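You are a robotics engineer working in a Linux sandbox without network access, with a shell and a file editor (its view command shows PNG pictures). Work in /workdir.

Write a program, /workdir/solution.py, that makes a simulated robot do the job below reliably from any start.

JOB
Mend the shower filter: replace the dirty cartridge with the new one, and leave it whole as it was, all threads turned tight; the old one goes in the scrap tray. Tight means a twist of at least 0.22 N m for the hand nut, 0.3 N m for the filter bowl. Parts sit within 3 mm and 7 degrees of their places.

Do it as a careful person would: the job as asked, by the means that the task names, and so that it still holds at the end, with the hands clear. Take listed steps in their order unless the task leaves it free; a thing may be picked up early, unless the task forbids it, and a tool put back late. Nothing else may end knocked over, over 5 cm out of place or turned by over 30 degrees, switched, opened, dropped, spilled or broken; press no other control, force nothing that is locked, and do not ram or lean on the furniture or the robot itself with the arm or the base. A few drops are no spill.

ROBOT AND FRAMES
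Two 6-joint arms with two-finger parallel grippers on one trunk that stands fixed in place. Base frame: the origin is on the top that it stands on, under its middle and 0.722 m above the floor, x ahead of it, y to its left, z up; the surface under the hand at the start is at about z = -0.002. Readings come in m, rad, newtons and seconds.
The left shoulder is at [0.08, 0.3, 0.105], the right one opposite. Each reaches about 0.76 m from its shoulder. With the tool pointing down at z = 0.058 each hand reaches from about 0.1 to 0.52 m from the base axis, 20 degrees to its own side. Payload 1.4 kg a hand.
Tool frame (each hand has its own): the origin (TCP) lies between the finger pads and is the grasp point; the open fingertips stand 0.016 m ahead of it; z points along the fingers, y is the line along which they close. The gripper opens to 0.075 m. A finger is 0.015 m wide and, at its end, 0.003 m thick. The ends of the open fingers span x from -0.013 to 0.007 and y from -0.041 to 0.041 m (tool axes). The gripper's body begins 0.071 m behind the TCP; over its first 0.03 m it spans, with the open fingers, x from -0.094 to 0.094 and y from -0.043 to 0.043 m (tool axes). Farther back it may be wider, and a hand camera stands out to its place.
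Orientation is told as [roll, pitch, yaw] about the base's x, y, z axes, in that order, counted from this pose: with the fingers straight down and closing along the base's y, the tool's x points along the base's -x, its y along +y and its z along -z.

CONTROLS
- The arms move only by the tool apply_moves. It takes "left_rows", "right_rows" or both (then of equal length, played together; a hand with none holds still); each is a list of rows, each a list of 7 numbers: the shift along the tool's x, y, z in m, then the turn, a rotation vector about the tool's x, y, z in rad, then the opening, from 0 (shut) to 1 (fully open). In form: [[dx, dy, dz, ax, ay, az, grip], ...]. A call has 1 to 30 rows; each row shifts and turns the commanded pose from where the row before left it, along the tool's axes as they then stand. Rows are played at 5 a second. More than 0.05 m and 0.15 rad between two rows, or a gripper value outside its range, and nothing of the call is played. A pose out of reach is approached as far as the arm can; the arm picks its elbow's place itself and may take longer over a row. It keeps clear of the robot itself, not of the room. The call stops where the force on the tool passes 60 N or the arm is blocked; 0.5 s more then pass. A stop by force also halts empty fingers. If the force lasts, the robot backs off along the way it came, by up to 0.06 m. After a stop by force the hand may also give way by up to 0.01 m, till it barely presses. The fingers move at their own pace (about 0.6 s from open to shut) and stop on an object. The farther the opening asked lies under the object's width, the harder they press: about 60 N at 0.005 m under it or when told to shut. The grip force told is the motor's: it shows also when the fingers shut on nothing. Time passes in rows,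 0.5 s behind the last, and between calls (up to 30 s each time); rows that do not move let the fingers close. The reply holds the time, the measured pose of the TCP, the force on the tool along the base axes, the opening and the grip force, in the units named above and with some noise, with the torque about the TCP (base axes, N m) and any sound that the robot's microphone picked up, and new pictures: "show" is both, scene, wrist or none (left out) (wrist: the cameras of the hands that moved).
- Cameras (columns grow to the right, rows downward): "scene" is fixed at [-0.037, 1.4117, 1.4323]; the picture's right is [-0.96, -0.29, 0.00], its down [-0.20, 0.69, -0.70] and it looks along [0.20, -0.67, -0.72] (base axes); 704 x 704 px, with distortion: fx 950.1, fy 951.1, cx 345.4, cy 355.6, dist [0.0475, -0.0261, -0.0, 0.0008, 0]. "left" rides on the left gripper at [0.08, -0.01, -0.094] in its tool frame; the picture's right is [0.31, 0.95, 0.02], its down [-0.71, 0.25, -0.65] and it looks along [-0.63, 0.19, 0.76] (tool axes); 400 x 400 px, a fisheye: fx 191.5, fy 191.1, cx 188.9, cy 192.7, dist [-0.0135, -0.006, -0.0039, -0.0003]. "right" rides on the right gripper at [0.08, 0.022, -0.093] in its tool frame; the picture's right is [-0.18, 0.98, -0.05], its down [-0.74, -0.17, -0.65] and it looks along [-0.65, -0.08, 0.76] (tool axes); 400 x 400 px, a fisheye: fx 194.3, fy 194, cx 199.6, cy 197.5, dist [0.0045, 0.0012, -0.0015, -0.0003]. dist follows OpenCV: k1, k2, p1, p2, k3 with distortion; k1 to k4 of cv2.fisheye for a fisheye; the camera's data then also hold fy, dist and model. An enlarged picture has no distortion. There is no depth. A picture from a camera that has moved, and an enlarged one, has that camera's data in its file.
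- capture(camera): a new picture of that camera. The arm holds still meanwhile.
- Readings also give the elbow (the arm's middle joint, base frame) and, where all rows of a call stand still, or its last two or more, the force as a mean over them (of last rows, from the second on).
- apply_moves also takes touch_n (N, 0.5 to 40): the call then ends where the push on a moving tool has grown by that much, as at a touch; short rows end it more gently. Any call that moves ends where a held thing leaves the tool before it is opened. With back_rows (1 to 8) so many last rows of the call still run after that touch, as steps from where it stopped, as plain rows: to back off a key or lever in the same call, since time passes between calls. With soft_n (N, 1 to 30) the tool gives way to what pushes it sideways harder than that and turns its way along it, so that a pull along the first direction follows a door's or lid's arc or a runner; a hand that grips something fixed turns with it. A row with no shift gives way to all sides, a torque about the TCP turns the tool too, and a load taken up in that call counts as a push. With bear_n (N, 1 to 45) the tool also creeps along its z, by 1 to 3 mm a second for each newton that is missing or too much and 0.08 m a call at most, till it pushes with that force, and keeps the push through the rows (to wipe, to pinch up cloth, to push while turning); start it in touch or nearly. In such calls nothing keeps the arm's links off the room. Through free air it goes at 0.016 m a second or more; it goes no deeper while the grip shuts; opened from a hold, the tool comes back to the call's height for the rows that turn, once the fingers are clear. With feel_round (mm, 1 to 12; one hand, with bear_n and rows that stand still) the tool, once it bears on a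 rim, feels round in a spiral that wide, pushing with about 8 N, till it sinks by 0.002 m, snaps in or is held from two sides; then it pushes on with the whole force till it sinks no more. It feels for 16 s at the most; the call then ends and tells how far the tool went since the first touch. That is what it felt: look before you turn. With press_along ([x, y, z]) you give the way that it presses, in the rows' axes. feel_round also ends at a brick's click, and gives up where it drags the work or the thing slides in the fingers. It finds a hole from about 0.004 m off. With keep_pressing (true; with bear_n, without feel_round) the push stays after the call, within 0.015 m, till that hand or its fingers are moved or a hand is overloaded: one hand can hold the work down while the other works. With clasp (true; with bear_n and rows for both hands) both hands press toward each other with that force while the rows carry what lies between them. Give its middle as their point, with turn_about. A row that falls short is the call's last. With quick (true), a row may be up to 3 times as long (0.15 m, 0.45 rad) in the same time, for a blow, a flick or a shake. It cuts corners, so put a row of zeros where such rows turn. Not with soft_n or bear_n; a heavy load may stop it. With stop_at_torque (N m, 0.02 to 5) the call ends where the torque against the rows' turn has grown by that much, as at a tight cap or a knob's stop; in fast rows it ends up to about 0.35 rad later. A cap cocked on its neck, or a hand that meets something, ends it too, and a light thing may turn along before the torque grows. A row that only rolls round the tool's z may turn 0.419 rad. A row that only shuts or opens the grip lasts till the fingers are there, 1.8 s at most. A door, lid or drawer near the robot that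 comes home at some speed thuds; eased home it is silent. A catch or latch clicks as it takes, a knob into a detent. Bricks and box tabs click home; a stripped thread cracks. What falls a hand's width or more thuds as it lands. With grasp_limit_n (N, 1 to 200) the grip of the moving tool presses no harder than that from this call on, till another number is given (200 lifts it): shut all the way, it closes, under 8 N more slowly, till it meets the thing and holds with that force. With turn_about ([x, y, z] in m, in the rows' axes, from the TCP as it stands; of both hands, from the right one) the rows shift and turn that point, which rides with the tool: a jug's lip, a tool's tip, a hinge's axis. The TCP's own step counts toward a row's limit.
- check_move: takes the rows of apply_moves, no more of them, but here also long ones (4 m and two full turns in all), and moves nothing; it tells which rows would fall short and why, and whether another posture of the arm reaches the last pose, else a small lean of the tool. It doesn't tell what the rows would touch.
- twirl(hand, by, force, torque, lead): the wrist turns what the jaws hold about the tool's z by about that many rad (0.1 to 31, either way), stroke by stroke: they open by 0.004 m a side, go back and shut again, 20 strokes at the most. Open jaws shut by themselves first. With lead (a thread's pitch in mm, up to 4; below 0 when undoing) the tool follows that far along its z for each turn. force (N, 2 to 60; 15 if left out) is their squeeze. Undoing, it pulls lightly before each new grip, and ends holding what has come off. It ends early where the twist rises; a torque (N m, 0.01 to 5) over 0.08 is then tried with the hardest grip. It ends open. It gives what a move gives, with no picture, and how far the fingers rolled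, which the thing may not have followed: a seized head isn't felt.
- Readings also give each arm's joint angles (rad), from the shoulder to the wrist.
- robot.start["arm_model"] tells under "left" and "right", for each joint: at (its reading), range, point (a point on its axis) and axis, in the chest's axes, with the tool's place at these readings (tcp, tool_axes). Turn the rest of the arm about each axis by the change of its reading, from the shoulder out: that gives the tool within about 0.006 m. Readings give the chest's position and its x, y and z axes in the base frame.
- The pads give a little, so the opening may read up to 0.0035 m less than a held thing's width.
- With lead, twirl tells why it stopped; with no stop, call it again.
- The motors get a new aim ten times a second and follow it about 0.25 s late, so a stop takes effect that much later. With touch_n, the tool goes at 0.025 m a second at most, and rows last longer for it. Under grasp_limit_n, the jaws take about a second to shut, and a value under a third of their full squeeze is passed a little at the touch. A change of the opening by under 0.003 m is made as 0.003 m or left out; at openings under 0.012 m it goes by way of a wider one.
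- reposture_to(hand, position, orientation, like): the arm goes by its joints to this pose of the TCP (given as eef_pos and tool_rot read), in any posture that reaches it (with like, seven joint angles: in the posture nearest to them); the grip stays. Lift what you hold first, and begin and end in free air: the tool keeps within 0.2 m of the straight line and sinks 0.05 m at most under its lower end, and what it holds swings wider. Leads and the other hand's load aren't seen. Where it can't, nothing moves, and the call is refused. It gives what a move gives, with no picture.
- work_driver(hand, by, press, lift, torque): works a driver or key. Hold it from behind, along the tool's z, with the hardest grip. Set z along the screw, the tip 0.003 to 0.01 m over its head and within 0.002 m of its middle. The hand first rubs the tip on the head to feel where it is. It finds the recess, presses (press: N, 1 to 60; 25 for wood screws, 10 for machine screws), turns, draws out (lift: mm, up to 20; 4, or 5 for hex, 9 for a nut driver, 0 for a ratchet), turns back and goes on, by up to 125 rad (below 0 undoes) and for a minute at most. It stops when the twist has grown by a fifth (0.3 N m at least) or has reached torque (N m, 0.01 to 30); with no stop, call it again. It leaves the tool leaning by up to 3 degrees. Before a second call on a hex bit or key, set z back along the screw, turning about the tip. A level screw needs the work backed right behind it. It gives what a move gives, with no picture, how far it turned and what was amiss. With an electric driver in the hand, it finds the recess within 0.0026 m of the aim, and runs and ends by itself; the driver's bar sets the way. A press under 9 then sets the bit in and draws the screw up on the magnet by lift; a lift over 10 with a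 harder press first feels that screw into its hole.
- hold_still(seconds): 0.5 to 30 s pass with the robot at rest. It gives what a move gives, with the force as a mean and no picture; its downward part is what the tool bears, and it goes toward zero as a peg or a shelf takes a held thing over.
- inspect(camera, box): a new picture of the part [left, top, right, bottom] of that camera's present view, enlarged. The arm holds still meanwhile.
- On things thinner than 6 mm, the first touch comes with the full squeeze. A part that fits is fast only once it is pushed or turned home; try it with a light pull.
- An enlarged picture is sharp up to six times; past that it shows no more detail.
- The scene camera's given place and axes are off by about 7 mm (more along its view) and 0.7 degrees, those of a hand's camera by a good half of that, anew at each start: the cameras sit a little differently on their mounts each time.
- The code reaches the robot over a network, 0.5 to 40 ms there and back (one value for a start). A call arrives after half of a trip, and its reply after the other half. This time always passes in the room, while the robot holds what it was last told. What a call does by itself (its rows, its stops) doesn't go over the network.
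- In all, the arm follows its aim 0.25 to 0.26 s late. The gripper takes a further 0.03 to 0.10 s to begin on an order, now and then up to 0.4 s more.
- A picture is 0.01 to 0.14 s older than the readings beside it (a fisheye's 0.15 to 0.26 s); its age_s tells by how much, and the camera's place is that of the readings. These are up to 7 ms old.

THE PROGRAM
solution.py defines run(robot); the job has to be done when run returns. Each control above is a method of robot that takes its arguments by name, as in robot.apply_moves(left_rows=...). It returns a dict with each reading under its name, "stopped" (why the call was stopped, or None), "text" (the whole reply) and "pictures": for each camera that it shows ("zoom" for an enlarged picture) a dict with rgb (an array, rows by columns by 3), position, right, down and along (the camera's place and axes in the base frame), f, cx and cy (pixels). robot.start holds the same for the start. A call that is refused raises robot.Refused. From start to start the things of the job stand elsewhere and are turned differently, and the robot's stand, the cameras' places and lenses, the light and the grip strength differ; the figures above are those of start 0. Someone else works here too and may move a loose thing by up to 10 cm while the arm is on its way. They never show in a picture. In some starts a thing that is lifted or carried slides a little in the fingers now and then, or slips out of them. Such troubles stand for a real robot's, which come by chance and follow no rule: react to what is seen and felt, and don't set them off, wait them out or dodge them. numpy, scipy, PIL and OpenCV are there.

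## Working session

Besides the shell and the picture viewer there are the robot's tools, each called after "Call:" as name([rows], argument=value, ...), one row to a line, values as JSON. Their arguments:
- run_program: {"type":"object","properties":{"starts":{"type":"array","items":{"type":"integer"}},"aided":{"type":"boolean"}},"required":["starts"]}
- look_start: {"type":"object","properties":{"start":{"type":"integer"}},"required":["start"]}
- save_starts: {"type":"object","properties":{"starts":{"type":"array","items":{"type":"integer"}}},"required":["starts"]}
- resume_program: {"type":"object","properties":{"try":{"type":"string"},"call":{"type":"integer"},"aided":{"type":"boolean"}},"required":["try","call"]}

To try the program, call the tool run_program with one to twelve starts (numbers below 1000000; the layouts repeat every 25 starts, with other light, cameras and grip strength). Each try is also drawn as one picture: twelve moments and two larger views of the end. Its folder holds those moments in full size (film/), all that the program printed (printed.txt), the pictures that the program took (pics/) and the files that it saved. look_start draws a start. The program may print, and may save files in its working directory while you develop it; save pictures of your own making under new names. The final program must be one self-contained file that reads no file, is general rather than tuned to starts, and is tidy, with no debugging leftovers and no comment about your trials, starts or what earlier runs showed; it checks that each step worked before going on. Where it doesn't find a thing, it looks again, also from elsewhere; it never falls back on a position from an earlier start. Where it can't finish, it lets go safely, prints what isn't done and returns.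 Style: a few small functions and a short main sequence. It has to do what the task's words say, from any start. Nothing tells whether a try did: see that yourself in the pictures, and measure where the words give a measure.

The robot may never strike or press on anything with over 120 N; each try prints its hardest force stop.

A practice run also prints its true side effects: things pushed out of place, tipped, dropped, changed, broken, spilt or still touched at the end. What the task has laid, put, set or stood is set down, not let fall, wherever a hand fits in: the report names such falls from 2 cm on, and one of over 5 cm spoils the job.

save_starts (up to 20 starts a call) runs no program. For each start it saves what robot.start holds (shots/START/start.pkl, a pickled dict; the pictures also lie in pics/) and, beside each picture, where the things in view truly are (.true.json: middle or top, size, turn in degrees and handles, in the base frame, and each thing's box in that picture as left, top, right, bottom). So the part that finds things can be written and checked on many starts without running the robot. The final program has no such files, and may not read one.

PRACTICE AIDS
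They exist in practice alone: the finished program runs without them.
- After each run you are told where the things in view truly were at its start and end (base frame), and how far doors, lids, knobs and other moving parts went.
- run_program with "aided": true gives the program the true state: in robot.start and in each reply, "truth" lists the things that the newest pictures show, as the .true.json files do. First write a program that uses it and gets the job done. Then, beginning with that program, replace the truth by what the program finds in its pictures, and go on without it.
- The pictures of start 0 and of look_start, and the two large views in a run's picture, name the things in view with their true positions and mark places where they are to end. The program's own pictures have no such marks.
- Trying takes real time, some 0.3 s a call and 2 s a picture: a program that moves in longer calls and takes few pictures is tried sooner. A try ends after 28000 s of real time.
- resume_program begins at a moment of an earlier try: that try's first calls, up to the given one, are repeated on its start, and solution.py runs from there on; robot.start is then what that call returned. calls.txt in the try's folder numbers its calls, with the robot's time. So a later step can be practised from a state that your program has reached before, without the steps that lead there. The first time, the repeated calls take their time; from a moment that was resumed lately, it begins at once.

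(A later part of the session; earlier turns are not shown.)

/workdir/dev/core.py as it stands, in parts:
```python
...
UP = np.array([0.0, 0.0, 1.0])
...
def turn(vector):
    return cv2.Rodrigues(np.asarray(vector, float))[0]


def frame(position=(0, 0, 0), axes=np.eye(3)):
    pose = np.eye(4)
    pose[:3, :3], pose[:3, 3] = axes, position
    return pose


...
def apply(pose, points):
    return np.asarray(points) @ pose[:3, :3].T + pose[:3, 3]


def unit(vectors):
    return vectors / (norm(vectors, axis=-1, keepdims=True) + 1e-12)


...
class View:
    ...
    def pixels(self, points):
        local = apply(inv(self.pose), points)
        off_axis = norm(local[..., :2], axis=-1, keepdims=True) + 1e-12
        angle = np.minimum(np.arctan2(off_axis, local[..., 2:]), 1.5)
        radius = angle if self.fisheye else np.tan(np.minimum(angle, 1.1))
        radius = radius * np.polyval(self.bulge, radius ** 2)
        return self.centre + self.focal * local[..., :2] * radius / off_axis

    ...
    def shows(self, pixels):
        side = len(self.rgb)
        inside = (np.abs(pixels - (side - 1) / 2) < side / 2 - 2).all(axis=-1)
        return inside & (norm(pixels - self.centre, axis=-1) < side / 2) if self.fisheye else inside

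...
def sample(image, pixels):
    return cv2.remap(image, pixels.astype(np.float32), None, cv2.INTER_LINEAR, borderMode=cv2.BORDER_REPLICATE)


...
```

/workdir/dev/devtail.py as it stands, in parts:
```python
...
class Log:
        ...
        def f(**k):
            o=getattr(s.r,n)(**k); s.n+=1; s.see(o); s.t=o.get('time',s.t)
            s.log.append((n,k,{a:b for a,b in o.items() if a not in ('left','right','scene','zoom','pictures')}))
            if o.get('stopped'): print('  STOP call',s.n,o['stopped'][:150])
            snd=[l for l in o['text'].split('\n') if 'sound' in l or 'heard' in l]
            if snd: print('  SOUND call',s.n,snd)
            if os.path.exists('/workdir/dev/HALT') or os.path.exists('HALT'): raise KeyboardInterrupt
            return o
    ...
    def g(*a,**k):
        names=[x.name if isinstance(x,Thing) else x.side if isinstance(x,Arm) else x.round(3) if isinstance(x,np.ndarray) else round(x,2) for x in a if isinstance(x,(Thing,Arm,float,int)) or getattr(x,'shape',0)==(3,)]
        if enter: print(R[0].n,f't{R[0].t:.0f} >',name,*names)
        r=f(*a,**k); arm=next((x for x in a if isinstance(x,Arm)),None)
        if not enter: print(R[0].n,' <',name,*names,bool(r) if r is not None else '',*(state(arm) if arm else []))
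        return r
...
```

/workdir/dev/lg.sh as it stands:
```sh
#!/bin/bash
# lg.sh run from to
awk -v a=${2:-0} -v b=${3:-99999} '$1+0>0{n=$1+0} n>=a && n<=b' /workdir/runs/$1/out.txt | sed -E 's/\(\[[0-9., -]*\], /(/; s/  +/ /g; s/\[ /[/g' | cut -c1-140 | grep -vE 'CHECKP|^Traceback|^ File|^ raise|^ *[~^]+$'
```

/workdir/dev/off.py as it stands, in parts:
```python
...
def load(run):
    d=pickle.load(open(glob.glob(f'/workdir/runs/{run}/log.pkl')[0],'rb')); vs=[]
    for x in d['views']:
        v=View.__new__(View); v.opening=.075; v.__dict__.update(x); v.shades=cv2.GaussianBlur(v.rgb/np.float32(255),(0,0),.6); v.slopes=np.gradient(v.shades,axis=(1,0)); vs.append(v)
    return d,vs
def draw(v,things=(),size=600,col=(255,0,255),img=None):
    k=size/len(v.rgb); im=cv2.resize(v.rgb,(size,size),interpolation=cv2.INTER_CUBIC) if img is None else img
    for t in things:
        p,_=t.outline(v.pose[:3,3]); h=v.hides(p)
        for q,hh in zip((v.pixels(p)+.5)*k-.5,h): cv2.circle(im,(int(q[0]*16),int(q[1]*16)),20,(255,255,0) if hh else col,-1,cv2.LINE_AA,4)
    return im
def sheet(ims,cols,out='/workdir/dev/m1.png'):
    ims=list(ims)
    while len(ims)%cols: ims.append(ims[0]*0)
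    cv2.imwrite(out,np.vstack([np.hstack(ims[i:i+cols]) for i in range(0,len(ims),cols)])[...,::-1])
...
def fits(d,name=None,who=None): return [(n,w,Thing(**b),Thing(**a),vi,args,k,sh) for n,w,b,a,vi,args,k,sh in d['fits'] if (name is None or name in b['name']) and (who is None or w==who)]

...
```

Call:
run_program(starts=[100,105,109,114], aided=true)

```text
start 100: the program ran to its end; ended at 353 s after 216 calls; force stops 0; side effects: none; picture: runs/019_start100/film.png
truly, at the start (base frame, m): new cartridge middle [0.193, -0.244, 0.017], turned -16.0 degrees; spacer disc middle [0.321, 0.225, 0.08], turned -99.0 degrees; carbon block middle [0.321, 0.225, 0.099], turned -99.0 degrees; filter bowl middle [0.322, 0.225, 0.098], turned 88.0 degrees; dirty cartridge middle [0.321, 0.225, 0.058], turned -99.0 degrees; scrap tray top [0.333, 0.016, 0.013], turned 38.0 degrees; filter head middle [0.322, 0.225, 0.066], turned -101.0 degrees; folded yellow t-shirt middle [0.521, -0.239, 0.034], turned 81.0 degrees; blue dish middle [0.43, -0.41, 0.006], turned 72.0 degrees; folded red t-shirt middle [0.512, -0.23, 0.013], turned 78.0 degrees; linen tray middle [0.515, -0.235, 0.004], turned 79.0 degrees; cedar block middle [0.527, 0.19, 0.009], turned 69.0 degrees; service board middle [0.308, 0.153, 0.007], turned -101.0 degrees; filter leaflet middle [0.617, 0.476, 0.13], turned -105.0 degrees; scrap tray middle [0.333, 0.016, 0.019], turned 38.0 degrees; teal t-shirt middle [0.542, 0.022, 0.03], its own corners (two of the hem, then the upper outer ends) [[0.62, 0.017, -0.001], [0.558, 0.011, -0.001], [0.536, 0.115, -0.001], [0.593, -0.059, -0.001]], the middle of its top edge [0.471, 0.072, 0.004], 20% lying open
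truly, at the end (base frame, m): new cartridge middle [0.248, 0.108, 0.027], turned -86.0 degrees; spacer disc middle [0.321, 0.225, 0.08], turned -99.0 degrees; carbon block middle [0.321, 0.225, 0.099], turned -99.0 degrees; filter bowl middle [0.322, 0.225, 0.098], turned 88.0 degrees; dirty cartridge middle [0.321, 0.225, 0.058], turned -99.0 degrees; scrap tray top [0.333, 0.016, 0.013], turned 38.0 degrees; service board middle [0.308, 0.153, 0.007], turned -101.0 degrees; scrap tray middle [0.333, 0.016, 0.019], turned 38.0 degrees; filter head middle [0.322, 0.225, 0.066], turned -101.0 degrees; cedar block middle [0.527, 0.19, 0.009], turned 69.0 degrees; teal t-shirt middle [0.542, 0.022, 0.03], its own corners (two of the hem, then the upper outer ends) [[0.62, 0.017, -0.001], [0.558, 0.011, -0.001], [0.536, 0.115, -0.001], [0.593, -0.059, -0.001]], the middle of its top edge [0.471, 0.072, 0.004], 20% lying open; blue dish middle [0.43, -0.41, 0.006], turned 72.0 degrees; folded red t-shirt middle [0.512, -0.23, 0.013], turned 78.0 degrees

start 105: the program ran to its end; ended at 514 s after 301 calls; force stops 1, the hardest at 60 N; side effects: none; picture: runs/019_start105/film.png
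truly, at the start (base frame, m): new cartridge middle [0.142, -0.114, 0.019], turned 77.0 degrees; spacer disc middle [0.36, 0.169, 0.085], turned -101.0 degrees; carbon block middle [0.36, 0.169, 0.105], turned -101.0 degrees; hand nut middle [0.36, 0.169, 0.128], turned 52.0 degrees; filter bowl middle [0.36, 0.169, 0.105], turned -105.0 degrees; dirty cartridge middle [0.36, 0.169, 0.062], turned -101.0 degrees; scrap tray top [0.4, -0.001, 0.015], turned -98.0 degrees; filter head middle [0.36, 0.169, 0.07], turned -101.0 degrees; folded yellow t-shirt middle [0.551, -0.31, 0.035], turned 80.0 degrees; folded red t-shirt middle [0.542, -0.301, 0.014], turned 77.0 degrees; linen tray middle [0.545, -0.306, 0.005], turned 79.0 degrees; cedar block middle [0.544, 0.158, 0.022], turned 82.0 degrees; blue dish middle [0.482, -0.471, 0.008], turned 79.0 degrees; service board middle [0.345, 0.093, 0.008], turned -101.0 degrees; filter leaflet middle [0.666, 0.398, 0.131], turned -102.0 degrees; scrap tray middle [0.4, -0.001, 0.022], turned -98.0 degrees
truly, at the end (base frame, m): new cartridge middle [0.198, 0.271, 0.019], turned 166.0 degrees; spacer disc middle [0.36, 0.169, 0.085], turned -101.0 degrees; carbon block middle [0.36, 0.169, 0.105], turned -101.0 degrees; hand nut middle [0.36, 0.169, 0.128], turned 52.0 degrees; filter bowl middle [0.36, 0.169, 0.105], turned -105.0 degrees; dirty cartridge middle [0.36, 0.169, 0.062], turned -101.0 degrees; scrap tray top [0.4, -0.001, 0.015], turned -98.0 degrees; filter head middle [0.36, 0.169, 0.07], turned -101.0 degrees; service board middle [0.345, 0.093, 0.008], turned -101.0 degrees; scrap tray middle [0.4, -0.001, 0.022], turned -98.0 degrees; cedar block middle [0.544, 0.158, 0.022], turned 82.0 degrees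; blue dish middle [0.482, -0.471, 0.008], turned 79.0 degrees; brown carton left bottom flap middle [0.199, 0.244, -0.363], turned to 0.0 degrees (shut 90.0, open 0.0); brown carton left wall middle [0.283, 0.227, -0.363], turned to 2.0 degrees (shut 90.0, open 0.0); brown carton front bottom flap middle [0.189, 0.21, -0.369], turned to 0.0 degrees (shut 90.0, open 0.0); brown carton middle [0.276, 0.193, -0.369], turned -101.0 degrees
truly, parts that move: brown carton right bottom flap turns from 90 (shut) to 0 (open) degrees: -0 at the start, -0 to -0 on the way, -0 at the end; brown carton left bottom flap turns from 90 (shut) to 0 (open) degrees: 0 at the start, 0 to 0 on the way, 0 at the end; brown carton left wall turns from 90 (shut) to 0 (open) degrees: 2 at the start, 2 to 2 on the way, 2 at the end; brown carton front bottom flap turns from 90 (shut) to 0 (open) degrees: 0 at the start, 0 to 0 on the way, 0 at the end
EXC bench)
    ~~~~~~~^^^^^^^
  File "solution.py", line 1277, in recover
    if TROUBLES[0]>TROUBLES[1]: raise KeyboardInterrupt
                                ^^^^^^^^^^^^^^^^^^^^^^^
KeyboardInterrupt

start 109: the program ran to its end; ended at 515 s after 361 calls; force stops 0; side effects: none; picture: runs/019_start109/film.png
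truly, at the start (base frame, m): new cartridge middle [0.227, -0.202, 0.024], turned -71.0 degrees; spacer disc middle [0.35, 0.233, 0.084], turned -82.0 degrees; carbon block middle [0.348, 0.231, 0.104], turned -79.0 degrees; filter bowl middle [0.349, 0.232, 0.102], turned 83.0 degrees; dirty cartridge middle [0.353, 0.234, 0.062], turned -77.0 degrees; scrap tray top [0.367, 0.062, 0.01], turned -4.0 degrees; filter head middle [0.353, 0.234, 0.07], turned -66.0 degrees; blue dish middle [0.437, -0.388, 0.004], turned 88.0 degrees; folded yellow t-shirt middle [0.539, -0.231, 0.031], turned 83.0 degrees; cedar block middle [0.515, 0.235, 0.006], turned 102.0 degrees; folded red t-shirt middle [0.529, -0.222, 0.01], turned 81.0 degrees; linen tray middle [0.532, -0.227, 0.001], turned 82.0 degrees; service board middle [0.308, 0.147, 0.004], turned -98.0 degrees; scrap tray middle [0.367, 0.062, 0.017], turned -4.0 degrees; filter leaflet middle [0.613, 0.482, 0.128], turned -96.0 degrees; teal t-shirt middle [0.548, 0.03, 0.027], its own corners (two of the hem, then the upper outer ends) [[0.626, 0.029, -0.003], [0.564, 0.02, -0.004], [0.537, 0.124, -0.004], [0.602, -0.048, -0.004]], the middle of its top edge [0.474, 0.077, 0.001], 20% lying open
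truly, at the end (base frame, m): new cartridge middle [0.227, -0.202, 0.024], turned -71.0 degrees; spacer disc middle [0.311, 0.224, 0.085], turned -114.0 degrees; carbon block middle [0.311, 0.224, 0.105], turned -111.0 degrees; filter bowl middle [0.312, 0.224, 0.103], turned 51.0 degrees; dirty cartridge middle [0.311, 0.224, 0.063], turned -109.0 degrees; scrap tray top [0.367, 0.062, 0.01], turned -4.0 degrees; filter head middle [0.312, 0.224, 0.071], turned -97.0 degrees; service board middle [0.308, 0.147, 0.004], turned -98.0 degrees; scrap tray middle [0.367, 0.062, 0.017], turned -4.0 degrees; cedar block middle [0.515, 0.235, 0.006], turned 102.0 degrees; teal t-shirt middle [0.548, 0.03, 0.027], its own corners (two of the hem, then the upper outer ends) [[0.626, 0.029, -0.003], [0.564, 0.02, -0.004], [0.537, 0.124, -0.004], [0.602, -0.048, -0.004]], the middle of its top edge [0.474, 0.077, 0.001], 20% lying open; blue dish middle [0.437, -0.388, 0.004], turned 88.0 degrees; filter leaflet middle [0.613, 0.482, 0.128], turned -96.0 degrees
EXC bench)
    ~~~~~~~^^^^^^^
  File "solution.py", line 1277, in recover
    if TROUBLES[0]>TROUBLES[1]: raise KeyboardInterrupt
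                                ^^^^^^^^^^^^^^^^^^^^^^^
KeyboardInterrupt

start 114: the program ran to its end; ended at 490 s after 343 calls; force stops 0; side effects: none; picture: runs/019_start114/film.png
truly, at the start (base frame, m): new cartridge middle [0.225, -0.205, 0.022], turned -110.0 degrees; spacer disc middle [0.305, 0.265, 0.083], turned -98.0 degrees; carbon block middle [0.305, 0.267, 0.102], turned -98.0 degrees; hand nut middle [0.304, 0.269, 0.124], turned 15.0 degrees; filter bowl middle [0.304, 0.267, 0.1], turned -36.0 degrees; dirty cartridge middle [0.304, 0.264, 0.061], turned -99.0 degrees; scrap tray top [0.295, 0.051, 0.013], turned -113.0 degrees; filter head middle [0.304, 0.264, 0.068], turned -94.0 degrees; blue dish middle [0.5, -0.366, 0.006], turned 87.0 degrees; service board middle [0.3, 0.187, 0.006], turned -94.0 degrees; cedar block middle [0.553, 0.239, 0.008], turned 46.0 degrees; folded yellow t-shirt middle [0.56, -0.191, 0.033], turned 87.0 degrees; folded red t-shirt middle [0.55, -0.183, 0.012], turned 84.0 degrees; linen tray middle [0.553, -0.187, 0.003], turned 85.0 degrees; scrap tray middle [0.295, 0.051, 0.02], turned -113.0 degrees; teal t-shirt middle [0.553, 0.07, 0.029], its own corners (two of the hem, then the upper outer ends) [[0.631, 0.074, -0.001], [0.57, 0.061, -0.001], [0.537, 0.163, -0.002], [0.612, -0.005, -0.002]], the middle of its top edge [0.477, 0.112, 0.003], 20% lying open
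truly, at the end (base frame, m): new cartridge middle [0.225, -0.205, 0.022], turned -110.0 degrees; spacer disc middle [0.308, 0.261, 0.083], turned -90.0 degrees; carbon block middle [0.309, 0.262, 0.102], turned -85.0 degrees; hand nut middle [0.311, 0.261, 0.124], turned 16.0 degrees; filter bowl middle [0.308, 0.261, 0.1], turned -36.0 degrees; dirty cartridge middle [0.306, 0.261, 0.061], turned -94.0 degrees; scrap tray top [0.295, 0.051, 0.013], turned -113.0 degrees; filter head middle [0.306, 0.261, 0.069], turned -93.0 degrees; service board middle [0.3, 0.187, 0.006], turned -94.0 degrees; scrap tray middle [0.295, 0.051, 0.02], turned -113.0 degrees; cedar block middle [0.553, 0.239, 0.008], turned 46.0 degrees; teal t-shirt middle [0.553, 0.07, 0.029], its own corners (two of the hem, then the upper outer ends) [[0.631, 0.074, -0.001], [0.57, 0.061, -0.001], [0.537, 0.163, -0.002], [0.612, -0.005, -0.002]], the middle of its top edge [0.477, 0.112, 0.003], 20% lying open; filter leaflet middle [0.58, 0.53, 0.13], turned -95.0 degrees; blue dish middle [0.5, -0.366, 0.006], turned 87.0 degrees
EXC bench)
    ~~~~~~~^^^^^^^
  File "solution.py", line 1277, in recover
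    if TROUBLES[0]>TROUBLES[1]: raise KeyboardInterrupt
                                ^^^^^^^^^^^^^^^^^^^^^^^
KeyboardInterrupt
```

```bash
cd /workdir/dev; for s in 100 105; do echo == $s; ./lg.sh 019_start$s 82; done; for s in 109 114; do echo == $s; ./lg.sh 019_start$s 82; done
```

```text
== 100
91 fit best10 filter 0.49 at [315.7 224.9 79.2] d [3.7 -3.1 -2.8] tilt [-0. 0.8 -11.1] s0.988 err [-6.3 -0.1 13.2] 0
100 fit best10 filter 0.55 at [315.8 224.8 80.9] d [0.1 -0.1 1.7] tilt [-0.1 0.3 -11.2] s0.976 err [-6.2 -0.2 14.9] 0
100 fit best18 mat 0.66 at [354.9 411.3 4.6] d [6.9 3.3 -4.9] tilt [-0.3 0.1 -11.5] s0.974
101 fit best1 mat 0.67 at [354.9 411.2 4.6] d [-0. -0.1 -0.1] tilt [-0.4 0.1 -11.5] s0.974
101 t152 > find_tray
110 < see_tray scrap tray True
110 t176 > locate new cartridge
121 fit best1 new cartridge 0.28 at [181.8 -244.9 20. ] d [-2.2 -0.9 -2.1] tilt [1.2 -0.4] s0.976 err [-11.2 -0.9 3. ] 90
121 fit best19 new cartridge 0.62 at [181.6 -244.5 20.7] d [-0.2 0.4 0.7] tilt [-87. 25.3] s0.974 err [-11.4 -0.5 3.7] 90
121 t202 > seat filter
131 fit best9 cradle 0.40 at [313.9 225.5 8.3] d [-2.9 0.8 2.5] tilt [-0.4 0.1 -11. ] s0.976
140 fit best10 filter 0.49 at [315.3 224.7 80.1] d [-0.5 -0.1 -1.9] tilt [-0.1 0.8 -11.3] s0.981 err [-6.7 -0.3 14.1] 0
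149 fit best10 filter 0.52 at [315.5 225.1 81.2] d [0.3 0.4 1.1] tilt [0. 0.7 -11. ] s0.974 err [-6.5 0.1 15.2] 0
149 t254 > put_aside new cartridge
149 t254 > locate new cartridge
160 fit best1 new cartridge 0.68 at [181.8 -244.2 20.9] d [0.2 0.3 0.2] tilt [-86.8 25.2] s0.973 err [-11.2 -0.2 3.9] 90
160 t278 > pick_up right new cartridge [0.226 0.107 0.007] [0.226 0.107 0.057]
163 fit pick_up new cartridge 0.44 at [181.7 -243. 20.8] d [-0.1 1.2 -0.1] tilt [-86.9 25.2] s0.973 err [-11.3 1. 3.8] 90
168 < shut_on right new cartridge 26.6 z 31.1 lag [-8.1 3.3 -10.2 -12.7] w 38.1 Tz -0.27 (-101.0, 0)
170 fit see_in_hand new cartridge 0.44 at [173.4 -241.2 40.6] d [-0.4 -1.2 0. ] tilt [-85.5 27.1] s0.973 err [-18.6 4.8 7.6] 91
170 t291 > set_down right [0.226 0.107 0.007]
173 fit see_in_hand new cartridge 0.51 at [227.7 109.4 94.8] d [0. -0. -0.3] tilt [-9.1 5.4] s0.973 err [-16.3 1.4 1.8] 171
176 fit see_in_hand new cartridge 0.55 at [227. 109.7 94.8] d [0. 0.1 -0. ] tilt [-9.2 7.1] s0.973 err [-17. 0.7 1.8] 171
191 < touch_down right z 41.0 lag [-1.9 -1. -1.8 4.2] w 37.8 Tz 0.03 (-101.0, 0)
196 fit set_down new cartridge 0.18 at [227. 108.4 31.4] d [-0.4 -0.3 -0.6] tilt [-0.1 0. ] s0.973 err [-21. 0.4 4.4] 180
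196 t314 > locate new cartridge
207 fit best1 new cartridge 0.19 at [232.9 108.9 32.9] d [5.8 0.5 1.5] tilt [0.4 0.8] s0.973 err [-15.1 0.9 5.9] 180
207 fit best19 new cartridge 0.68 at [240.1 108.2 27.1] d [7.3 -0.7 -5.8] tilt [-0.1 1. ] s0.972 err [-7.9 0.2 0.1] 180
207 t338 > locate new cartridge
216 fit best1 new cartridge 0.70 at [240.3 107.8 27.2] d [0.4 -0.3 2.8] tilt [0. 0.7] s0.974 err [-7.7 -0.2 0.2] 180
real time 349 cpu 40 sim 353.4
== 105
90 fit best10 filter 0.49 at [362.9 164.6 86.9] d [-5.1 0.6 4.9] tilt [-0.1 0.8 -11.8] s1.033 err [2.9 -4.4 16.9] 0
99 fit best10 filter 0.57 at [363.1 164.6 88.3] d [0.1 0.1 1.4] tilt [-0.2 0.5 -12.2] s1.028 err [3.1 -4.4 18.3] 0
99 fit best18 mat 0.71 at [405.4 361.9 10.3] d [13.4 1.9 -2.8] tilt [-0.3 0.6 -11.7] s1.017
100 fit best1 mat 0.72 at [404.9 361.6 10.8] d [-0.5 -0.3 0.5] tilt [-0.1 0.4 -11.6] s1.012
100 t154 > find_tray
111 < see_tray scrap tray True
111 t190 > locate new cartridge
123 fit best1 new cartridge 0.28 at [138.8 -116.4 27.6] d [-1.2 -4.4 -1.7] tilt [0.3 -0.9] s1.029 err [-3.2 -2.4 8.6] 90
123 fit best19 new cartridge 0.68 at [141.6 -117.4 22.3] d [2.9 -1. -5.3] tilt [-20.7 -87.1] s1.028 err [-0.4 -3.4 3.3] 90
123 t219 > seat filter
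133 fit best9 cradle 0.47 at [361.8 164.4 11.6] d [-2.6 -0.9 0.3] tilt [-0.1 0.4 -11.6] s1.028
142 fit best10 filter 0.50 at [362.5 164.4 87.6] d [-0.6 -0.2 5.6] tilt [-0.4 0.9 -12.3] s1.030 err [2.5 -4.6 17.6] 0
151 fit best10 filter 0.56 at [363.3 164.5 88.4] d [0.8 0.1 0.9] tilt [-0.2 0.3 -11.4] s1.026 err [3.3 -4.5 18.4] 0
151 t271 > put_aside new cartridge
151 t271 > locate new cartridge
160 fit best1 new cartridge 0.71 at [141.7 -117.2 23.4] d [-0. 0.2 1. ] tilt [-20.7 -87.3] s1.025 err [-0.3 -3.2 4.4] 90
160 t288 > pick_up left new cartridge [0.332 0.311 0.011] [0.332 0.311 0.061]
163 fit pick_up new cartridge 0.57 at [142.6 -117. 23.2] d [0.9 0.2 -0.1] tilt [20.9 87.9] s1.025 err [0.6 -3. 4.2] 90
168 < shut_on left new cartridge 26.6 z 28.4 lag [0.3 1.8 -5.1 -1.4] w 40.7 Tz 0.22 (-101.0, 0)
170 fit see_in_hand new cartridge 0.20 at [139.5 -112.4 46.8] d [-0.4 0.1 -0.1] tilt [20.9 88.7] s1.025 err [2.5 2.6 5.8] 89
170 fit see_in_hand new cartridge 0.30 at [137.2 -114. 48.1] d [-2.7 -1.5 1.2] tilt [21.2 87.8] s1.025 err [0.2 1. 7.1] 89
Trying again, as the new cartridge is not to be seen in the hand.
<run_path>.Failed: the new cartridge is not to be seen in the hand
170 t302 > recover
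171 t303 > set_down left [0.332 0.311 0.011]
174 fit see_in_hand new cartridge 0.26 at [338.1 311.9 219.8] d [0.1 -0. -0.1] tilt [-0.8 22.1] s1.025 err [2.1 -0.1 3.8] 154
174 fit see_in_hand new cartridge 0.36 at [338.1 310. 218.8] d [0.1 -1.8 -1.2] tilt [1.5 22.3] s1.025 err [2.1 -2. 2.8] 154
 SOUND call 176 ['heard: thud']
178 t314 > put_aside new cartridge
178 t314 > locate new cartridge
187 fit best1 new cartridge 0.18 at [334.3 310.6 217. ] d [-3.8 -1.3 -2.9] tilt [-1. 21.3] s1.025 err [136.3 39.6 198. ] 90
187 fit best19 new cartridge 0.19 at [343.5 309.5 225.5] d [9.3 -1.1 8.4] tilt [-90.1 20.7] s1.025 err [145.5 38.5 206.5] 90
187 fit best19 new cartridge 0.27 at [351.3 315.9 230. ] d [7.8 6.4 4.5] tilt [-87.7 19.1] s1.026 err [153.3 44.9 211. ] 90
187 fit best19 new cartridge 0.33 at [349.5 312.7 232.3] d [-1.8 -3.2 2.3] tilt [95.8 -3.1] s1.025 err [151.5 41.7 213.3] 90
188 t337 > survey right
228 t394 > survey left
275 fit best1 new cartridge 0.15 at [531.9 259.6 27.7] d [-4.1 -0.4 -1.5] tilt [-0.1 -0.2] s1.025 err [333.9 -11.4 8.7] 90
275 fit best19 new cartridge 0.32 at [519.2 262.5 23.6] d [-12.7 2.9 -4.1] tilt [-19. -93.] s1.026 err [321.2 -8.5 4.6] 90
275 fit best19 new cartridge 0.33 at [519.2 262.3 23.2] d [-0. -0.2 -0.5] tilt [17. 83.4] s1.026 err [321.2 -8.7 4.2] 90
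275 fit best19 new cartridge 0.33 at [519.3 263.3 24.1] d [0.1 1. 0.9] tilt [17.1 83.3] s1.026 err [321.3 -7.7 5.1] 90
284 fit best1 new cartridge 0.16 at [251.9 124.9 30.6] d [-0.1 0.9 1.4] tilt [0.2 0.2] s1.025 err [53.9 -146.1 11.6] 90
284 fit best19 new cartridge 0.34 at [252.2 125. 35.5] d [0.3 0.1 4.9] tilt [-18.6 -91.8] s1.025 err [54.2 -146. 16.5] 90
284 fit best19 new cartridge 0.33 at [252.1 124.9 36.8] d [-0.1 -0.1 1.3] tilt [17.6 84.6] s1.025 err [54.1 -146.1 17.8] 90
284 fit best19 new cartridge 0.34 at [252.1 125. 37. ] d [0. 0. 0.2] tilt [17.3 84.6] s1.026 err [54.1 -146. 18. ] 90
293 fit best1 new cartridge 0.30 at [201.4 270.5 28.4] d [1.4 2.5 -0.8] tilt [-0.4 -0.5] s1.027 err [3.4 -0.5 9.4] 90
293 fit best19 new cartridge 0.77 at [200.5 267.2 22.3] d [-0.9 -3.3 -6.1] tilt [-87.3 23.1] s1.026 err [2.5 -3.8 3.3] 90
293 t501 > pick_up left new cartridge [0.332 0.311 0.011] [0.332 0.311 0.061]
296 fit pick_up new cartridge 0.59 at [200.7 268.1 22.5] d [0.2 0.9 0.1] tilt [-87.4 23.2] s1.026 err [2.7 -2.9 3.5] 90
 STOP call 301 stopped in row 1 (left hand): the force on the tool passed its limit at 60 N (the readings are from after the stop); the comm
Trying again, as the left arm was stopped in row 1 (left hand): the force on the tool passed its limit at 60 N (the readings are from after 
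<run_path>.Failed: the left arm was stopped in row 1 (left hand): the force on the tool passed its limit at 60 N (the readings are from afte
 return step(bench, part)
 r=f(*a,**k); arm=next((x for x in a if isinstance(x,Arm)),None)
 pick_up(bench, arm, part, spot, spot + UP * 0.05)
 r=f(*a,**k); arm=next((x for x in a if isinstance(x,Arm)),None)
 shut_on(arm, part, 25 + 8 * part.weight)
 r=f(*a,**k); arm=next((x for x in a if isinstance(x,Arm)),None)
 if abs(arm.jaws(0, force) + 0.001 - part.width) > 0.005:
 self.play([self.command], grasp_limit_n=force)
<run_path>.Failed: the left arm was stopped in row 1 (left hand): the force on the tool passed its limit at 60 N (the readings are from afte

During handling of the above exception, another exception occurred:

 try: fn(robot)
 persist(bench,put_aside,bench.new)
 save(bench,step.__name__+'_'+part.name.split()[0]); return _persist(bench,step,part)
 recover(bench)
 if TROUBLES[0]>TROUBLES[1]: raise KeyboardInterrupt
KeyboardInterrupt
real time 502 cpu 64 sim 513.6
== 109
91 fit best10 filter 0.45 at [346.2 226.2 86.8] d [6.2 2.2 4.8] tilt [4. -5. 19.] s0.999 err [-6.8 -7.8 16.8] 8
100 fit best10 filter 0.53 at [347.1 227.3 87.5] d [0.9 1.1 0.7] tilt [5.1 -5.9 23.2] s1.000 err [-5.9 -6.7 17.5] 8
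100 fit best18 mat 0.66 at [341. 408.1 7.6] d [5. 0.1 -7.4] tilt [0.2 0.3 -8.2] s0.997
101 fit best1 mat 0.67 at [341. 408.1 7.5] d [0. 0. -0.1] tilt [0.2 0.4 -8.2] s0.998
101 t156 > find_tray
110 < see_tray scrap tray True
110 t181 > locate new cartridge
121 fit best1 new cartridge 0.18 at [221. -213.8 25.9] d [1. 6.2 0.4] tilt [1.3 -0.3] s1.000 err [-6. -11.8 1.9] 0
121 fit best19 new cartridge 0.70 at [219.3 -204.5 27.6] d [-1.7 9.3 1.7] tilt [0.1 1.3] s0.998 err [-7.7 -2.5 3.6] 0
121 t207 > seat filter
131 fit best9 cradle 0.47 at [313.4 216.2 9.1] d [0.2 1. 2. ] tilt [0.2 0.4 -8.1] s1.000
140 fit best10 filter 0.47 at [346.9 226.8 85.7] d [-0.2 -0.5 3.7] tilt [4.6 -5.3 23.4] s1.011 err [-6.1 -7.2 15.7] 8
149 fit best10 filter 0.53 at [346.9 226.7 87.7] d [0.1 -0.1 2. ] tilt [4.6 -6.1 20.8] s0.997 err [-6.1 -7.3 17.7] 8
149 t260 > pick_up left filter [0.313 0.216 0.009]
152 fit pick_up filter 0.56 at [347. 226.8 87.8] d [0. 0.1 0.1] tilt [4.7 -6.2 20.8] s0.997 err [-6. -7.2 17.8] 8
154 < shut_on left filter 57 z 154.9 lag [-0.7 -0.2 0.1 -1.1] w 31.9 Tz 0.0 (-66.0, 8)
156 fit see_in_hand filter 0.56 at [340.6 226.8 106.8] d [0.3 0.1 0.1] tilt [4.6 -3.8 21.1] s0.997 err [-4.4 -6.2 18.8] 6
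163 fit see_in_hand filter 0.52 at [313.9 215. 96.6] d [0.2 -0.1 -0.1] tilt [-0.1 0.3 -7.3] s0.997 err [-3.1 -5. 19.6] 0
170 fit see_in_hand filter 0.56 at [315.4 215.9 92.7] d [0.3 0.2 -0.1] tilt [0.4 0.6 -6.4] s0.997 err [-2.6 -5.1 19.7] 1
177 < touch_down left z 157.7 lag [0.7 -0.6 -1.1 -1.6] w 31.9 Tz 0.01 (-95.0, 0)
190 fit best9 cradle 0.33 at [312.6 215.9 10.5] d [-0.6 0.2 3.3] tilt [0.2 0.4 -8.2] s0.997
199 fit best10 filter 0.49 at [313. 216. 88.3] d [-0.6 -0.6 6.3] tilt [-0.3 1. -6.2] s0.999 err [-4. -6. 17.3] 0
208 fit best10 filter 0.56 at [313.5 216.1 89. ] d [0.5 0.1 0.6] tilt [-0.2 0.6 -6.2] s0.998 err [-3.5 -5.9 18. ] 0
208 t336 > pick_up left filter [0.313 0.216 0.01 ]
211 fit pick_up filter 0.58 at [313.1 216.2 88.8] d [-0.4 0.1 -0.1] tilt [-0.2 0.5 -6.2] s0.998 err [-3.9 -5.8 17.8] 0
213 < shut_on left filter 57 z 157.3 lag [-0.1 -0.6 -0.3 -6.8] w 32.2 Tz -0.01 (-95.0, 0)
215 fit see_in_hand filter 0.56 at [310.1 218.4 109. ] d [0.7 0.6 0.1] tilt [0.5 2.2 -6.3] s0.998 err [-2.9 -5.6 19. ] 2
222 fit see_in_hand filter 0.56 at [312.1 215.9 96.8] d [0.1 -0.1 0. ] tilt [0.4 1. -8.2] s0.998 err [-2.9 -5.1 18.8] 1
229 fit see_in_hand filter 0.55 at [313.3 216.1 98.7] d [0.1 0. -0. ] tilt [0.2 0.5 -8.1] s0.998 err [-2.7 -5.9 18.7] 1
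237 < touch_down left z 157.7 lag [4.9 -2.3 -1.1 2.1] w 32.2 Tz 0.04 (-97.0, 1)
Trying again, as the filter does not go into its cradle.
<run_path>.Failed: the filter does not go into its cradle
241 t365 > recover
241 t365 > seat filter
250 fit best9 cradle 0.35 at [313.3 216. 8.7] d [0.1 0.5 1.6] tilt [0.2 0.4 -8.4] s0.998
259 fit best10 filter 0.50 at [305.8 218.5 88.5] d [-1.6 0.3 6.5] tilt [-0.5 1. -8.1] s0.998 err [-4.2 -6.5 17.5] 0
268 fit best10 filter 0.55 at [306.2 219. 89.5] d [0.4 0.4 1. ] tilt [-0.2 0.6 -7.9] s0.996 err [-3.8 -6. 18.5] 0
268 t411 > pick_up left filter [0.313 0.216 0.009]
271 fit pick_up filter 0.59 at [305.8 218.9 89.5] d [-0.4 -0. 0.1] tilt [-0.2 0.5 -7.9] s0.996 err [-4.2 -6.1 18.5] 0
276 < shut_on left filter 57 z 156.9 lag [-0.3 0.6 0.4 2.5] w 32.2 Tz 0.05 (-97.0, 0)
278 fit see_in_hand filter 0.55 at [302.4 219.7 110.4] d [0.5 -0.6 -0.2] tilt [0.3 2.3 -8.3] s0.996 err [-2.6 -6.3 19.4] 2
285 fit see_in_hand filter 0.55 at [312.7 216.7 97. ] d [0.2 -0.1 -0.1] tilt [0.2 0.6 -8.5] s0.996 err [-2.3 -5.3 19. ] 1
291 fit see_in_hand filter 0.55 at [313.7 216.5 98.3] d [0. 0. -0.] tilt [0.2 0.3 -8.4] s0.996 err [-3.3 -5.5 19.3] 0
298 < touch_down left z 157.1 lag [4.3 -1.8 -1.3 -5.2] w 32.2 Tz 0.0 (-97.0, 1)
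311 fit best9 cradle 0.37 at [312.9 216.4 9.4] d [-0.3 0.4 2.3] tilt [0.2 0.4 -8.3] s0.996
320 fit best10 filter 0.50 at [307. 218.2 89. ] d [-1.8 0.2 7. ] tilt [-0.4 1.1 -8.3] s0.995 err [-4. -5.8 18. ] 0
329 fit best10 filter 0.54 at [307.4 218.5 89.9] d [0.4 0.3 0.9] tilt [-0.1 0.6 -7.5] s0.992 err [-3.6 -5.5 18.9] 0
329 t487 > pick_up left filter [0.313 0.216 0.009]
332 fit pick_up filter 0.55 at [307.3 218.4 89.9] d [-0.1 -0.1 0.1] tilt [-0. 0.5 -7.5] s0.992 err [-3.7 -5.6 18.9] 0
334 < shut_on left filter 57 z 158.2 lag [0.5 -0.5 -0.7 -4.1] w 31.9 Tz -0.05 (-97.0, 0)
336 fit see_in_hand filter 0.55 at [304.6 219.9 109.5] d [0.2 0.3 -0.2] tilt [0.3 2.2 -8.1] s0.992 err [-3.4 -6.1 19.5] 2
343 fit see_in_hand filter 0.53 at [310.3 217.1 97.2] d [0.1 0. 0.1] tilt [0.3 0.8 -8.4] s0.992 err [-3.7 -5.9 20.2] 1
350 fit see_in_hand filter 0.55 at [311.1 217.4 93. ] d [0.1 -0.1 -0. ] tilt [0.4 1.3 -8.3] s0.992 err [-2.9 -5.6 20. ] 1
357 < touch_down left z 158.4 lag [3.9 -1.8 -1.1 -2.2] w 31.9 Tz 0.02 (-97.0, 1)
Trying again, as the filter does not go into its cradle.
<run_path>.Failed: the filter does not go into its cradle
 return step(bench, part)
 r=f(*a,**k); arm=next((x for x in a if isinstance(x,Arm)),None)
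<run_path>.Failed: the filter does not go into its cradle

During handling of the above exception, another exception occurred:

 try: fn(robot)
 persist(bench,seat,bench.filter)
 save(bench,step.__name__+'_'+part.name.split()[0]); return _persist(bench,step,part)
 recover(bench)
 if TROUBLES[0]>TROUBLES[1]: raise KeyboardInterrupt
KeyboardInterrupt
real time 643 cpu 63 sim 515.4
== 114
92 fit best10 filter 0.49 at [298.6 265.9 81.4] d [2.6 -6.1 -0.6] tilt [-5.1 1.1 -3.6] s0.980 err [-5.4 1.9 13.4] 5
101 fit best10 filter 0.54 at [298.7 266.1 82.2] d [0.1 0.2 0.8] tilt [-5.1 0.9 -3.9] s0.979 err [-5.3 2.1 14.2] 5
101 fit best18 mat 0.68 at [313.3 450.4 3.9] d [5.3 2.4 -7.1] tilt [-0.4 0.4 -4.1] s0.970
102 fit best1 mat 0.67 at [313.2 450.3 4.3] d [-0.1 -0.1 0.4] tilt [-0.4 0.3 -4.1] s0.968
102 t157 > find_tray
111 < see_tray scrap tray True
111 t182 > locate new cartridge
122 fit best1 new cartridge 0.21 at [211.2 -200. 20.8] d [-0.8 -0. -1.1] tilt [-0.6 0.4] s0.979 err [-13.8 5. -1.2] 25
122 fit best19 new cartridge 0.74 at [214.2 -203.1 30. ] d [3. -3.1 9.2] tilt [25.5 -0.5] s0.978 err [-10.8 1.9 8. ] 25
122 t206 > seat filter
132 fit best9 cradle 0.40 at [298.3 262.1 7.7] d [-1.2 2.1 1.9] tilt [-0.5 0.2 -3.8] s0.979
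141 fit best10 filter 0.51 at [298.8 265.9 81.2] d [0.1 -0.2 -0.8] tilt [-5.2 0.9 -3.5] s0.982 err [-5.2 1.9 13.2] 5
150 fit best10 filter 0.57 at [298.9 266. 82.3] d [0. 0.1 1.2] tilt [-5.2 0.8 -3.8] s0.979 err [-5.1 2. 14.3] 5
150 t258 > pick_up left filter [0.298 0.262 0.008]
153 fit pick_up filter 0.60 at [298.9 266.2 82.4] d [0.1 0.2 0.1] tilt [-5.3 0.5 -3.8] s0.979 err [-5.1 2.2 14.4] 5
155 < shut_on left filter 57 z 148.3 lag [0.6 0.1 0.3 -1.1] w 31.3 Tz 0.02 (-94.0, 5)
157 fit see_in_hand filter 0.62 at [297.8 266.1 109.3] d [-0.5 -0.1 0. ] tilt [-5.1 0.9 -3.9] s0.979 err [-4.2 2.1 14.3] 5
162 fit see_in_hand filter 0.61 at [298.5 262.9 95.4] d [-0. 0. 0.1] tilt [-0.3 0.1 -3.8] s0.979 err [-5.5 0.9 14.4] 0
164 fit see_in_hand filter 0.61 at [298.7 262.9 94.7] d [0. -0. -0.1] tilt [-0.3 0.2 -3.9] s0.979 err [-5.3 0.9 14.7] 0
172 < touch_down left z 152.1 lag [1.8 0. -1. -2.7] w 31.3 Tz -0.01 (-93.0, 0)
185 fit best9 cradle 0.42 at [298.1 262.3 8.6] d [-1.4 2.3 2.8] tilt [-0.4 0.2 -3.8] s0.979
194 fit best10 filter 0.50 at [303.4 262.3 80.8] d [6.1 -0.5 -1.2] tilt [-0. 5.6 -3.9] s0.984 err [-3.6 0.3 12.8] 5
203 fit best10 filter 0.57 at [302.8 262.3 83.3] d [-0.5 0.1 2.5] tilt [0.1 5.6 -3.4] s0.972 err [-4.2 0.3 15.3] 5
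203 t325 > pick_up left filter [0.298 0.262 0.009]
206 fit pick_up filter 0.60 at [303.3 262.5 83.7] d [0.5 0.2 0.4] tilt [0.3 5.4 -3.4] s0.972 err [-3.7 0.5 15.7] 5
208 < shut_on left filter 57 z 148.7 lag [-0.1 -0.4 0.4 1.7] w 31.2 Tz 0.01 (-93.0, 5)
210 fit see_in_hand filter 0.57 at [301.6 262.7 110.2] d [-1.2 0.2 -0.4] tilt [0.1 5.6 -3.7] s0.972 err [-4.4 0.7 15.2] 5
214 fit see_in_hand filter 0.59 at [297.7 262.5 95.5] d [0.1 -0. -0. ] tilt [-0.2 0.1 -3.9] s0.972 err [-5.3 1.5 15.5] 0
216 fit see_in_hand filter 0.59 at [297.6 262.3 95.5] d [0. -0. 0.] tilt [-0.4 0.1 -3.9] s0.972 err [-5.4 1.3 15.5] 0
224 < touch_down left z 152.1 lag [2.9 -0.9 -1. -2.1] w 31.2 Tz -0.01 (-93.0, 0)
Trying again, as the filter does not go into its cradle.
<run_path>.Failed: the filter does not go into its cradle
228 t348 > recover
228 t348 > seat filter
237 fit best9 cradle 0.38 at [297.5 262.3 9.4] d [-2.2 1.1 3.7] tilt [-0.4 0.3 -4. ] s0.972
246 fit best10 filter 0.50 at [303.2 261.1 80.6] d [7.4 -2.4 -1.4] tilt [-0.1 5.4 -5.1] s0.984 err [-2.8 0.1 12.6] 5
255 fit best10 filter 0.56 at [302.9 261.7 82.1] d [-0.4 0.5 1.5] tilt [0.3 5.6 -3.8] s0.978 err [-3.1 0.7 14.1] 5
255 t393 > pick_up left filter [0.297 0.262 0.009]
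258 fit pick_up filter 0.61 at [303.3 261.9 82.5] d [0.4 0.2 0.4] tilt [0.4 5.4 -3.7] s0.978 err [-2.7 0.9 14.5] 5
260 < shut_on left filter 57 z 148.0 lag [-0.5 -0.3 0.4 0.9] w 31.3 Tz 0.02 (-94.0, 5)
262 fit see_in_hand filter 0.59 at [303.8 261.6 110.5] d [-0.5 0.1 -0.1] tilt [0.1 5.4 -4. ] s0.978 err [-3.2 0.6 14.5] 5
266 fit see_in_hand filter 0.59 at [296.9 263.2 97.2] d [0. -0. 0.2] tilt [-0.4 0. -4.1] s0.978 err [-5.1 1.2 14.2] 0
273 fit see_in_hand filter 0.60 at [297.7 262.7 95.2] d [-0. 0. 0.1] tilt [-0.4 0.4 -3.9] s0.978 err [-5.3 0.7 14.2] 0
282 < touch_down left z 152.1 lag [0.5 0.1 -1.1 -1.1] w 31.3 Tz 0.02 (-94.0, 0)
295 fit best9 cradle 0.39 at [298. 261.7 8.1] d [-1.6 1.7 2.3] tilt [-0.4 0.2 -4. ] s0.978
304 fit best10 filter 0.48 at [302.8 261.8 80.8] d [5.2 -0.9 -1.2] tilt [-0.2 5.5 -3.1] s0.985 err [-3.2 0.8 11.8] 5
313 fit best10 filter 0.56 at [302.6 262. 82.3] d [-0.2 0.2 1.4] tilt [0.2 5.6 -3.3] s0.979 err [-3.4 1. 13.3] 5
313 t464 > pick_up left filter [0.298 0.262 0.008]
316 fit pick_up filter 0.60 at [303. 262.2 82.6] d [0.5 0.1 0.3] tilt [0.4 5.4 -3.3] s0.979 err [-3. 1.2 13.6] 5
318 < shut_on left filter 57 z 148.0 lag [0.5 -0.1 0.5 -0.4] w 31.3 Tz 0.0 (-93.0, 5)
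320 fit see_in_hand filter 0.58 at [304.2 262.3 109.7] d [-0.8 0. 0. ] tilt [0.1 5.5 -3.5] s0.979 err [-3.8 1.3 13.7] 5
327 fit see_in_hand filter 0.59 at [297. 262.5 94.6] d [-0. -0. 0.2] tilt [-0.3 0.3 -3.9] s0.979 err [-5. 0.5 14.6] 0
331 fit see_in_hand filter 0.58 at [298.4 262.2 96. ] d [-0. -0. 0.] tilt [-0.5 0.6 -3.9] s0.979 err [-4.6 1.2 14. ] 1
339 < touch_down left z 151.5 lag [1.4 -0.3 -1.1 -2.4] w 31.3 Tz 0.02 (-93.0, 0)
Trying again, as the filter does not go into its cradle.
<run_path>.Failed: the filter does not go into its cradle
 return step(bench, part)
 r=f(*a,**k); arm=next((x for x in a if isinstance(x,Arm)),None)
<run_path>.Failed: the filter does not go into its cradle

During handling of the above exception, another exception occurred:

 try: fn(robot)
 persist(bench,seat,bench.filter)
 save(bench,step.__name__+'_'+part.name.split()[0]); return _persist(bench,step,part)
 recover(bench)
 if TROUBLES[0]>TROUBLES[1]: raise KeyboardInterrupt
KeyboardInterrupt
real time 591 cpu 63 sim 489.8
```

```bash
cd /workdir/dev
cat > w1.py <<'EOF'
from off import *
d,vs=load('019_start105'); print(d['extra']['T']['filter leaflet'])
ims=[draw(vs[f[4][0]],[f[3]],400) for f in fits(d,'new') if f[0] in(163,170,174)][::2]
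d,vs=load('019_start109')
F=[f for f in fits(d,'cradle') if f[0]==131]; f=max(F,key=lambda f:f[-1]); c=f[3]
X,Y=np.meshgrid(np.linspace(.055,-.055,400),np.linspace(.055,-.055,400),indexing='ij')
for i in f[4]:
    im=sample(vs[i].rgb,vs[i].pixels(apply(c.pose,c.scale*np.dstack([X,Y,X*0+.0065]))))
    for ch in c.chains:
        for p in ch: cv2.circle(im,(int((.055-p[1])/.11*399+.5),int((.055-p[0])/.11*399+.5)),1,(255,0,255),-1)
    ims.append(im)
sheet(ims,3)
# edge positions of the blocks
views=[vs[i] for i in f[4]]+[vs[i] for i in [g for g in fits(d,'filter') if g[0]==149][-1][4]]
W,Z=np.meshgrid(np.arange(.033,.05,.0002),np.arange(.012,0,-.0002))
for k in range(4):
    Pk=c.pose@frame(axes=turn(UP*k*np.pi/2)); acc=0
    for v in views:
        for t in (-.035,-.032,-.029,-.026,.026,.029,.032,.035):
            P=apply(Pk,c.scale*np.dstack([W,W*0+t,Z])); px=v.pixels(P); al=unit(v.pixels(P+1e-4*Pk[:3,1])-px)
            r,dn=(sample(x,px) for x in v.slopes); cc=norm(r*al[...,1:]-dn*al[...,:1],axis=-1); kk=norm(r*al[...,:1]+dn*al[...,1:],axis=-1)
            acc=acc+v.shows(px)*cc**2/(cc**2+20*kk**2+.04**2)
    pk=np.argwhere(acc==maximum_filter(acc,7)); pk=sorted(pk,key=lambda p:-acc[tuple(p)])[:4]
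    print(k,[(round(W[tuple(p)]*1e3,1).item(),round(Z[tuple(p)]*1e3,1).item(),round(acc[tuple(p)])) for p in pk])
EOF
python3 w1.py
```

```text
{'name': 'filter leaflet', 'centre': [0.666, 0.398, 0.131], 'size': [0.42, 0.193, 0.265], 'yaw': -102.0, 'tilt': 0, 'foot_top_z': [-0.001, 0.264]}
0 [(37.0, 9.8, 14), (38.6, 5.6, 13), (40.0, 0.4, 10), (36.6, 0.2, 8)]
1 [(38.8, 5.8, 24), (46.0, 6.0, 24), (37.6, 11.4, 17), (46.0, 10.0, 17)]
2 [(39.2, 7.6, 40), (38.8, 2.6, 33), (46.2, 5.6, 30), (46.4, 9.0, 30)]
3 [(38.8, 7.8, 38), (46.0, 6.2, 32), (48.8, 1.4, 23), (46.6, 12.0, 23)]
```

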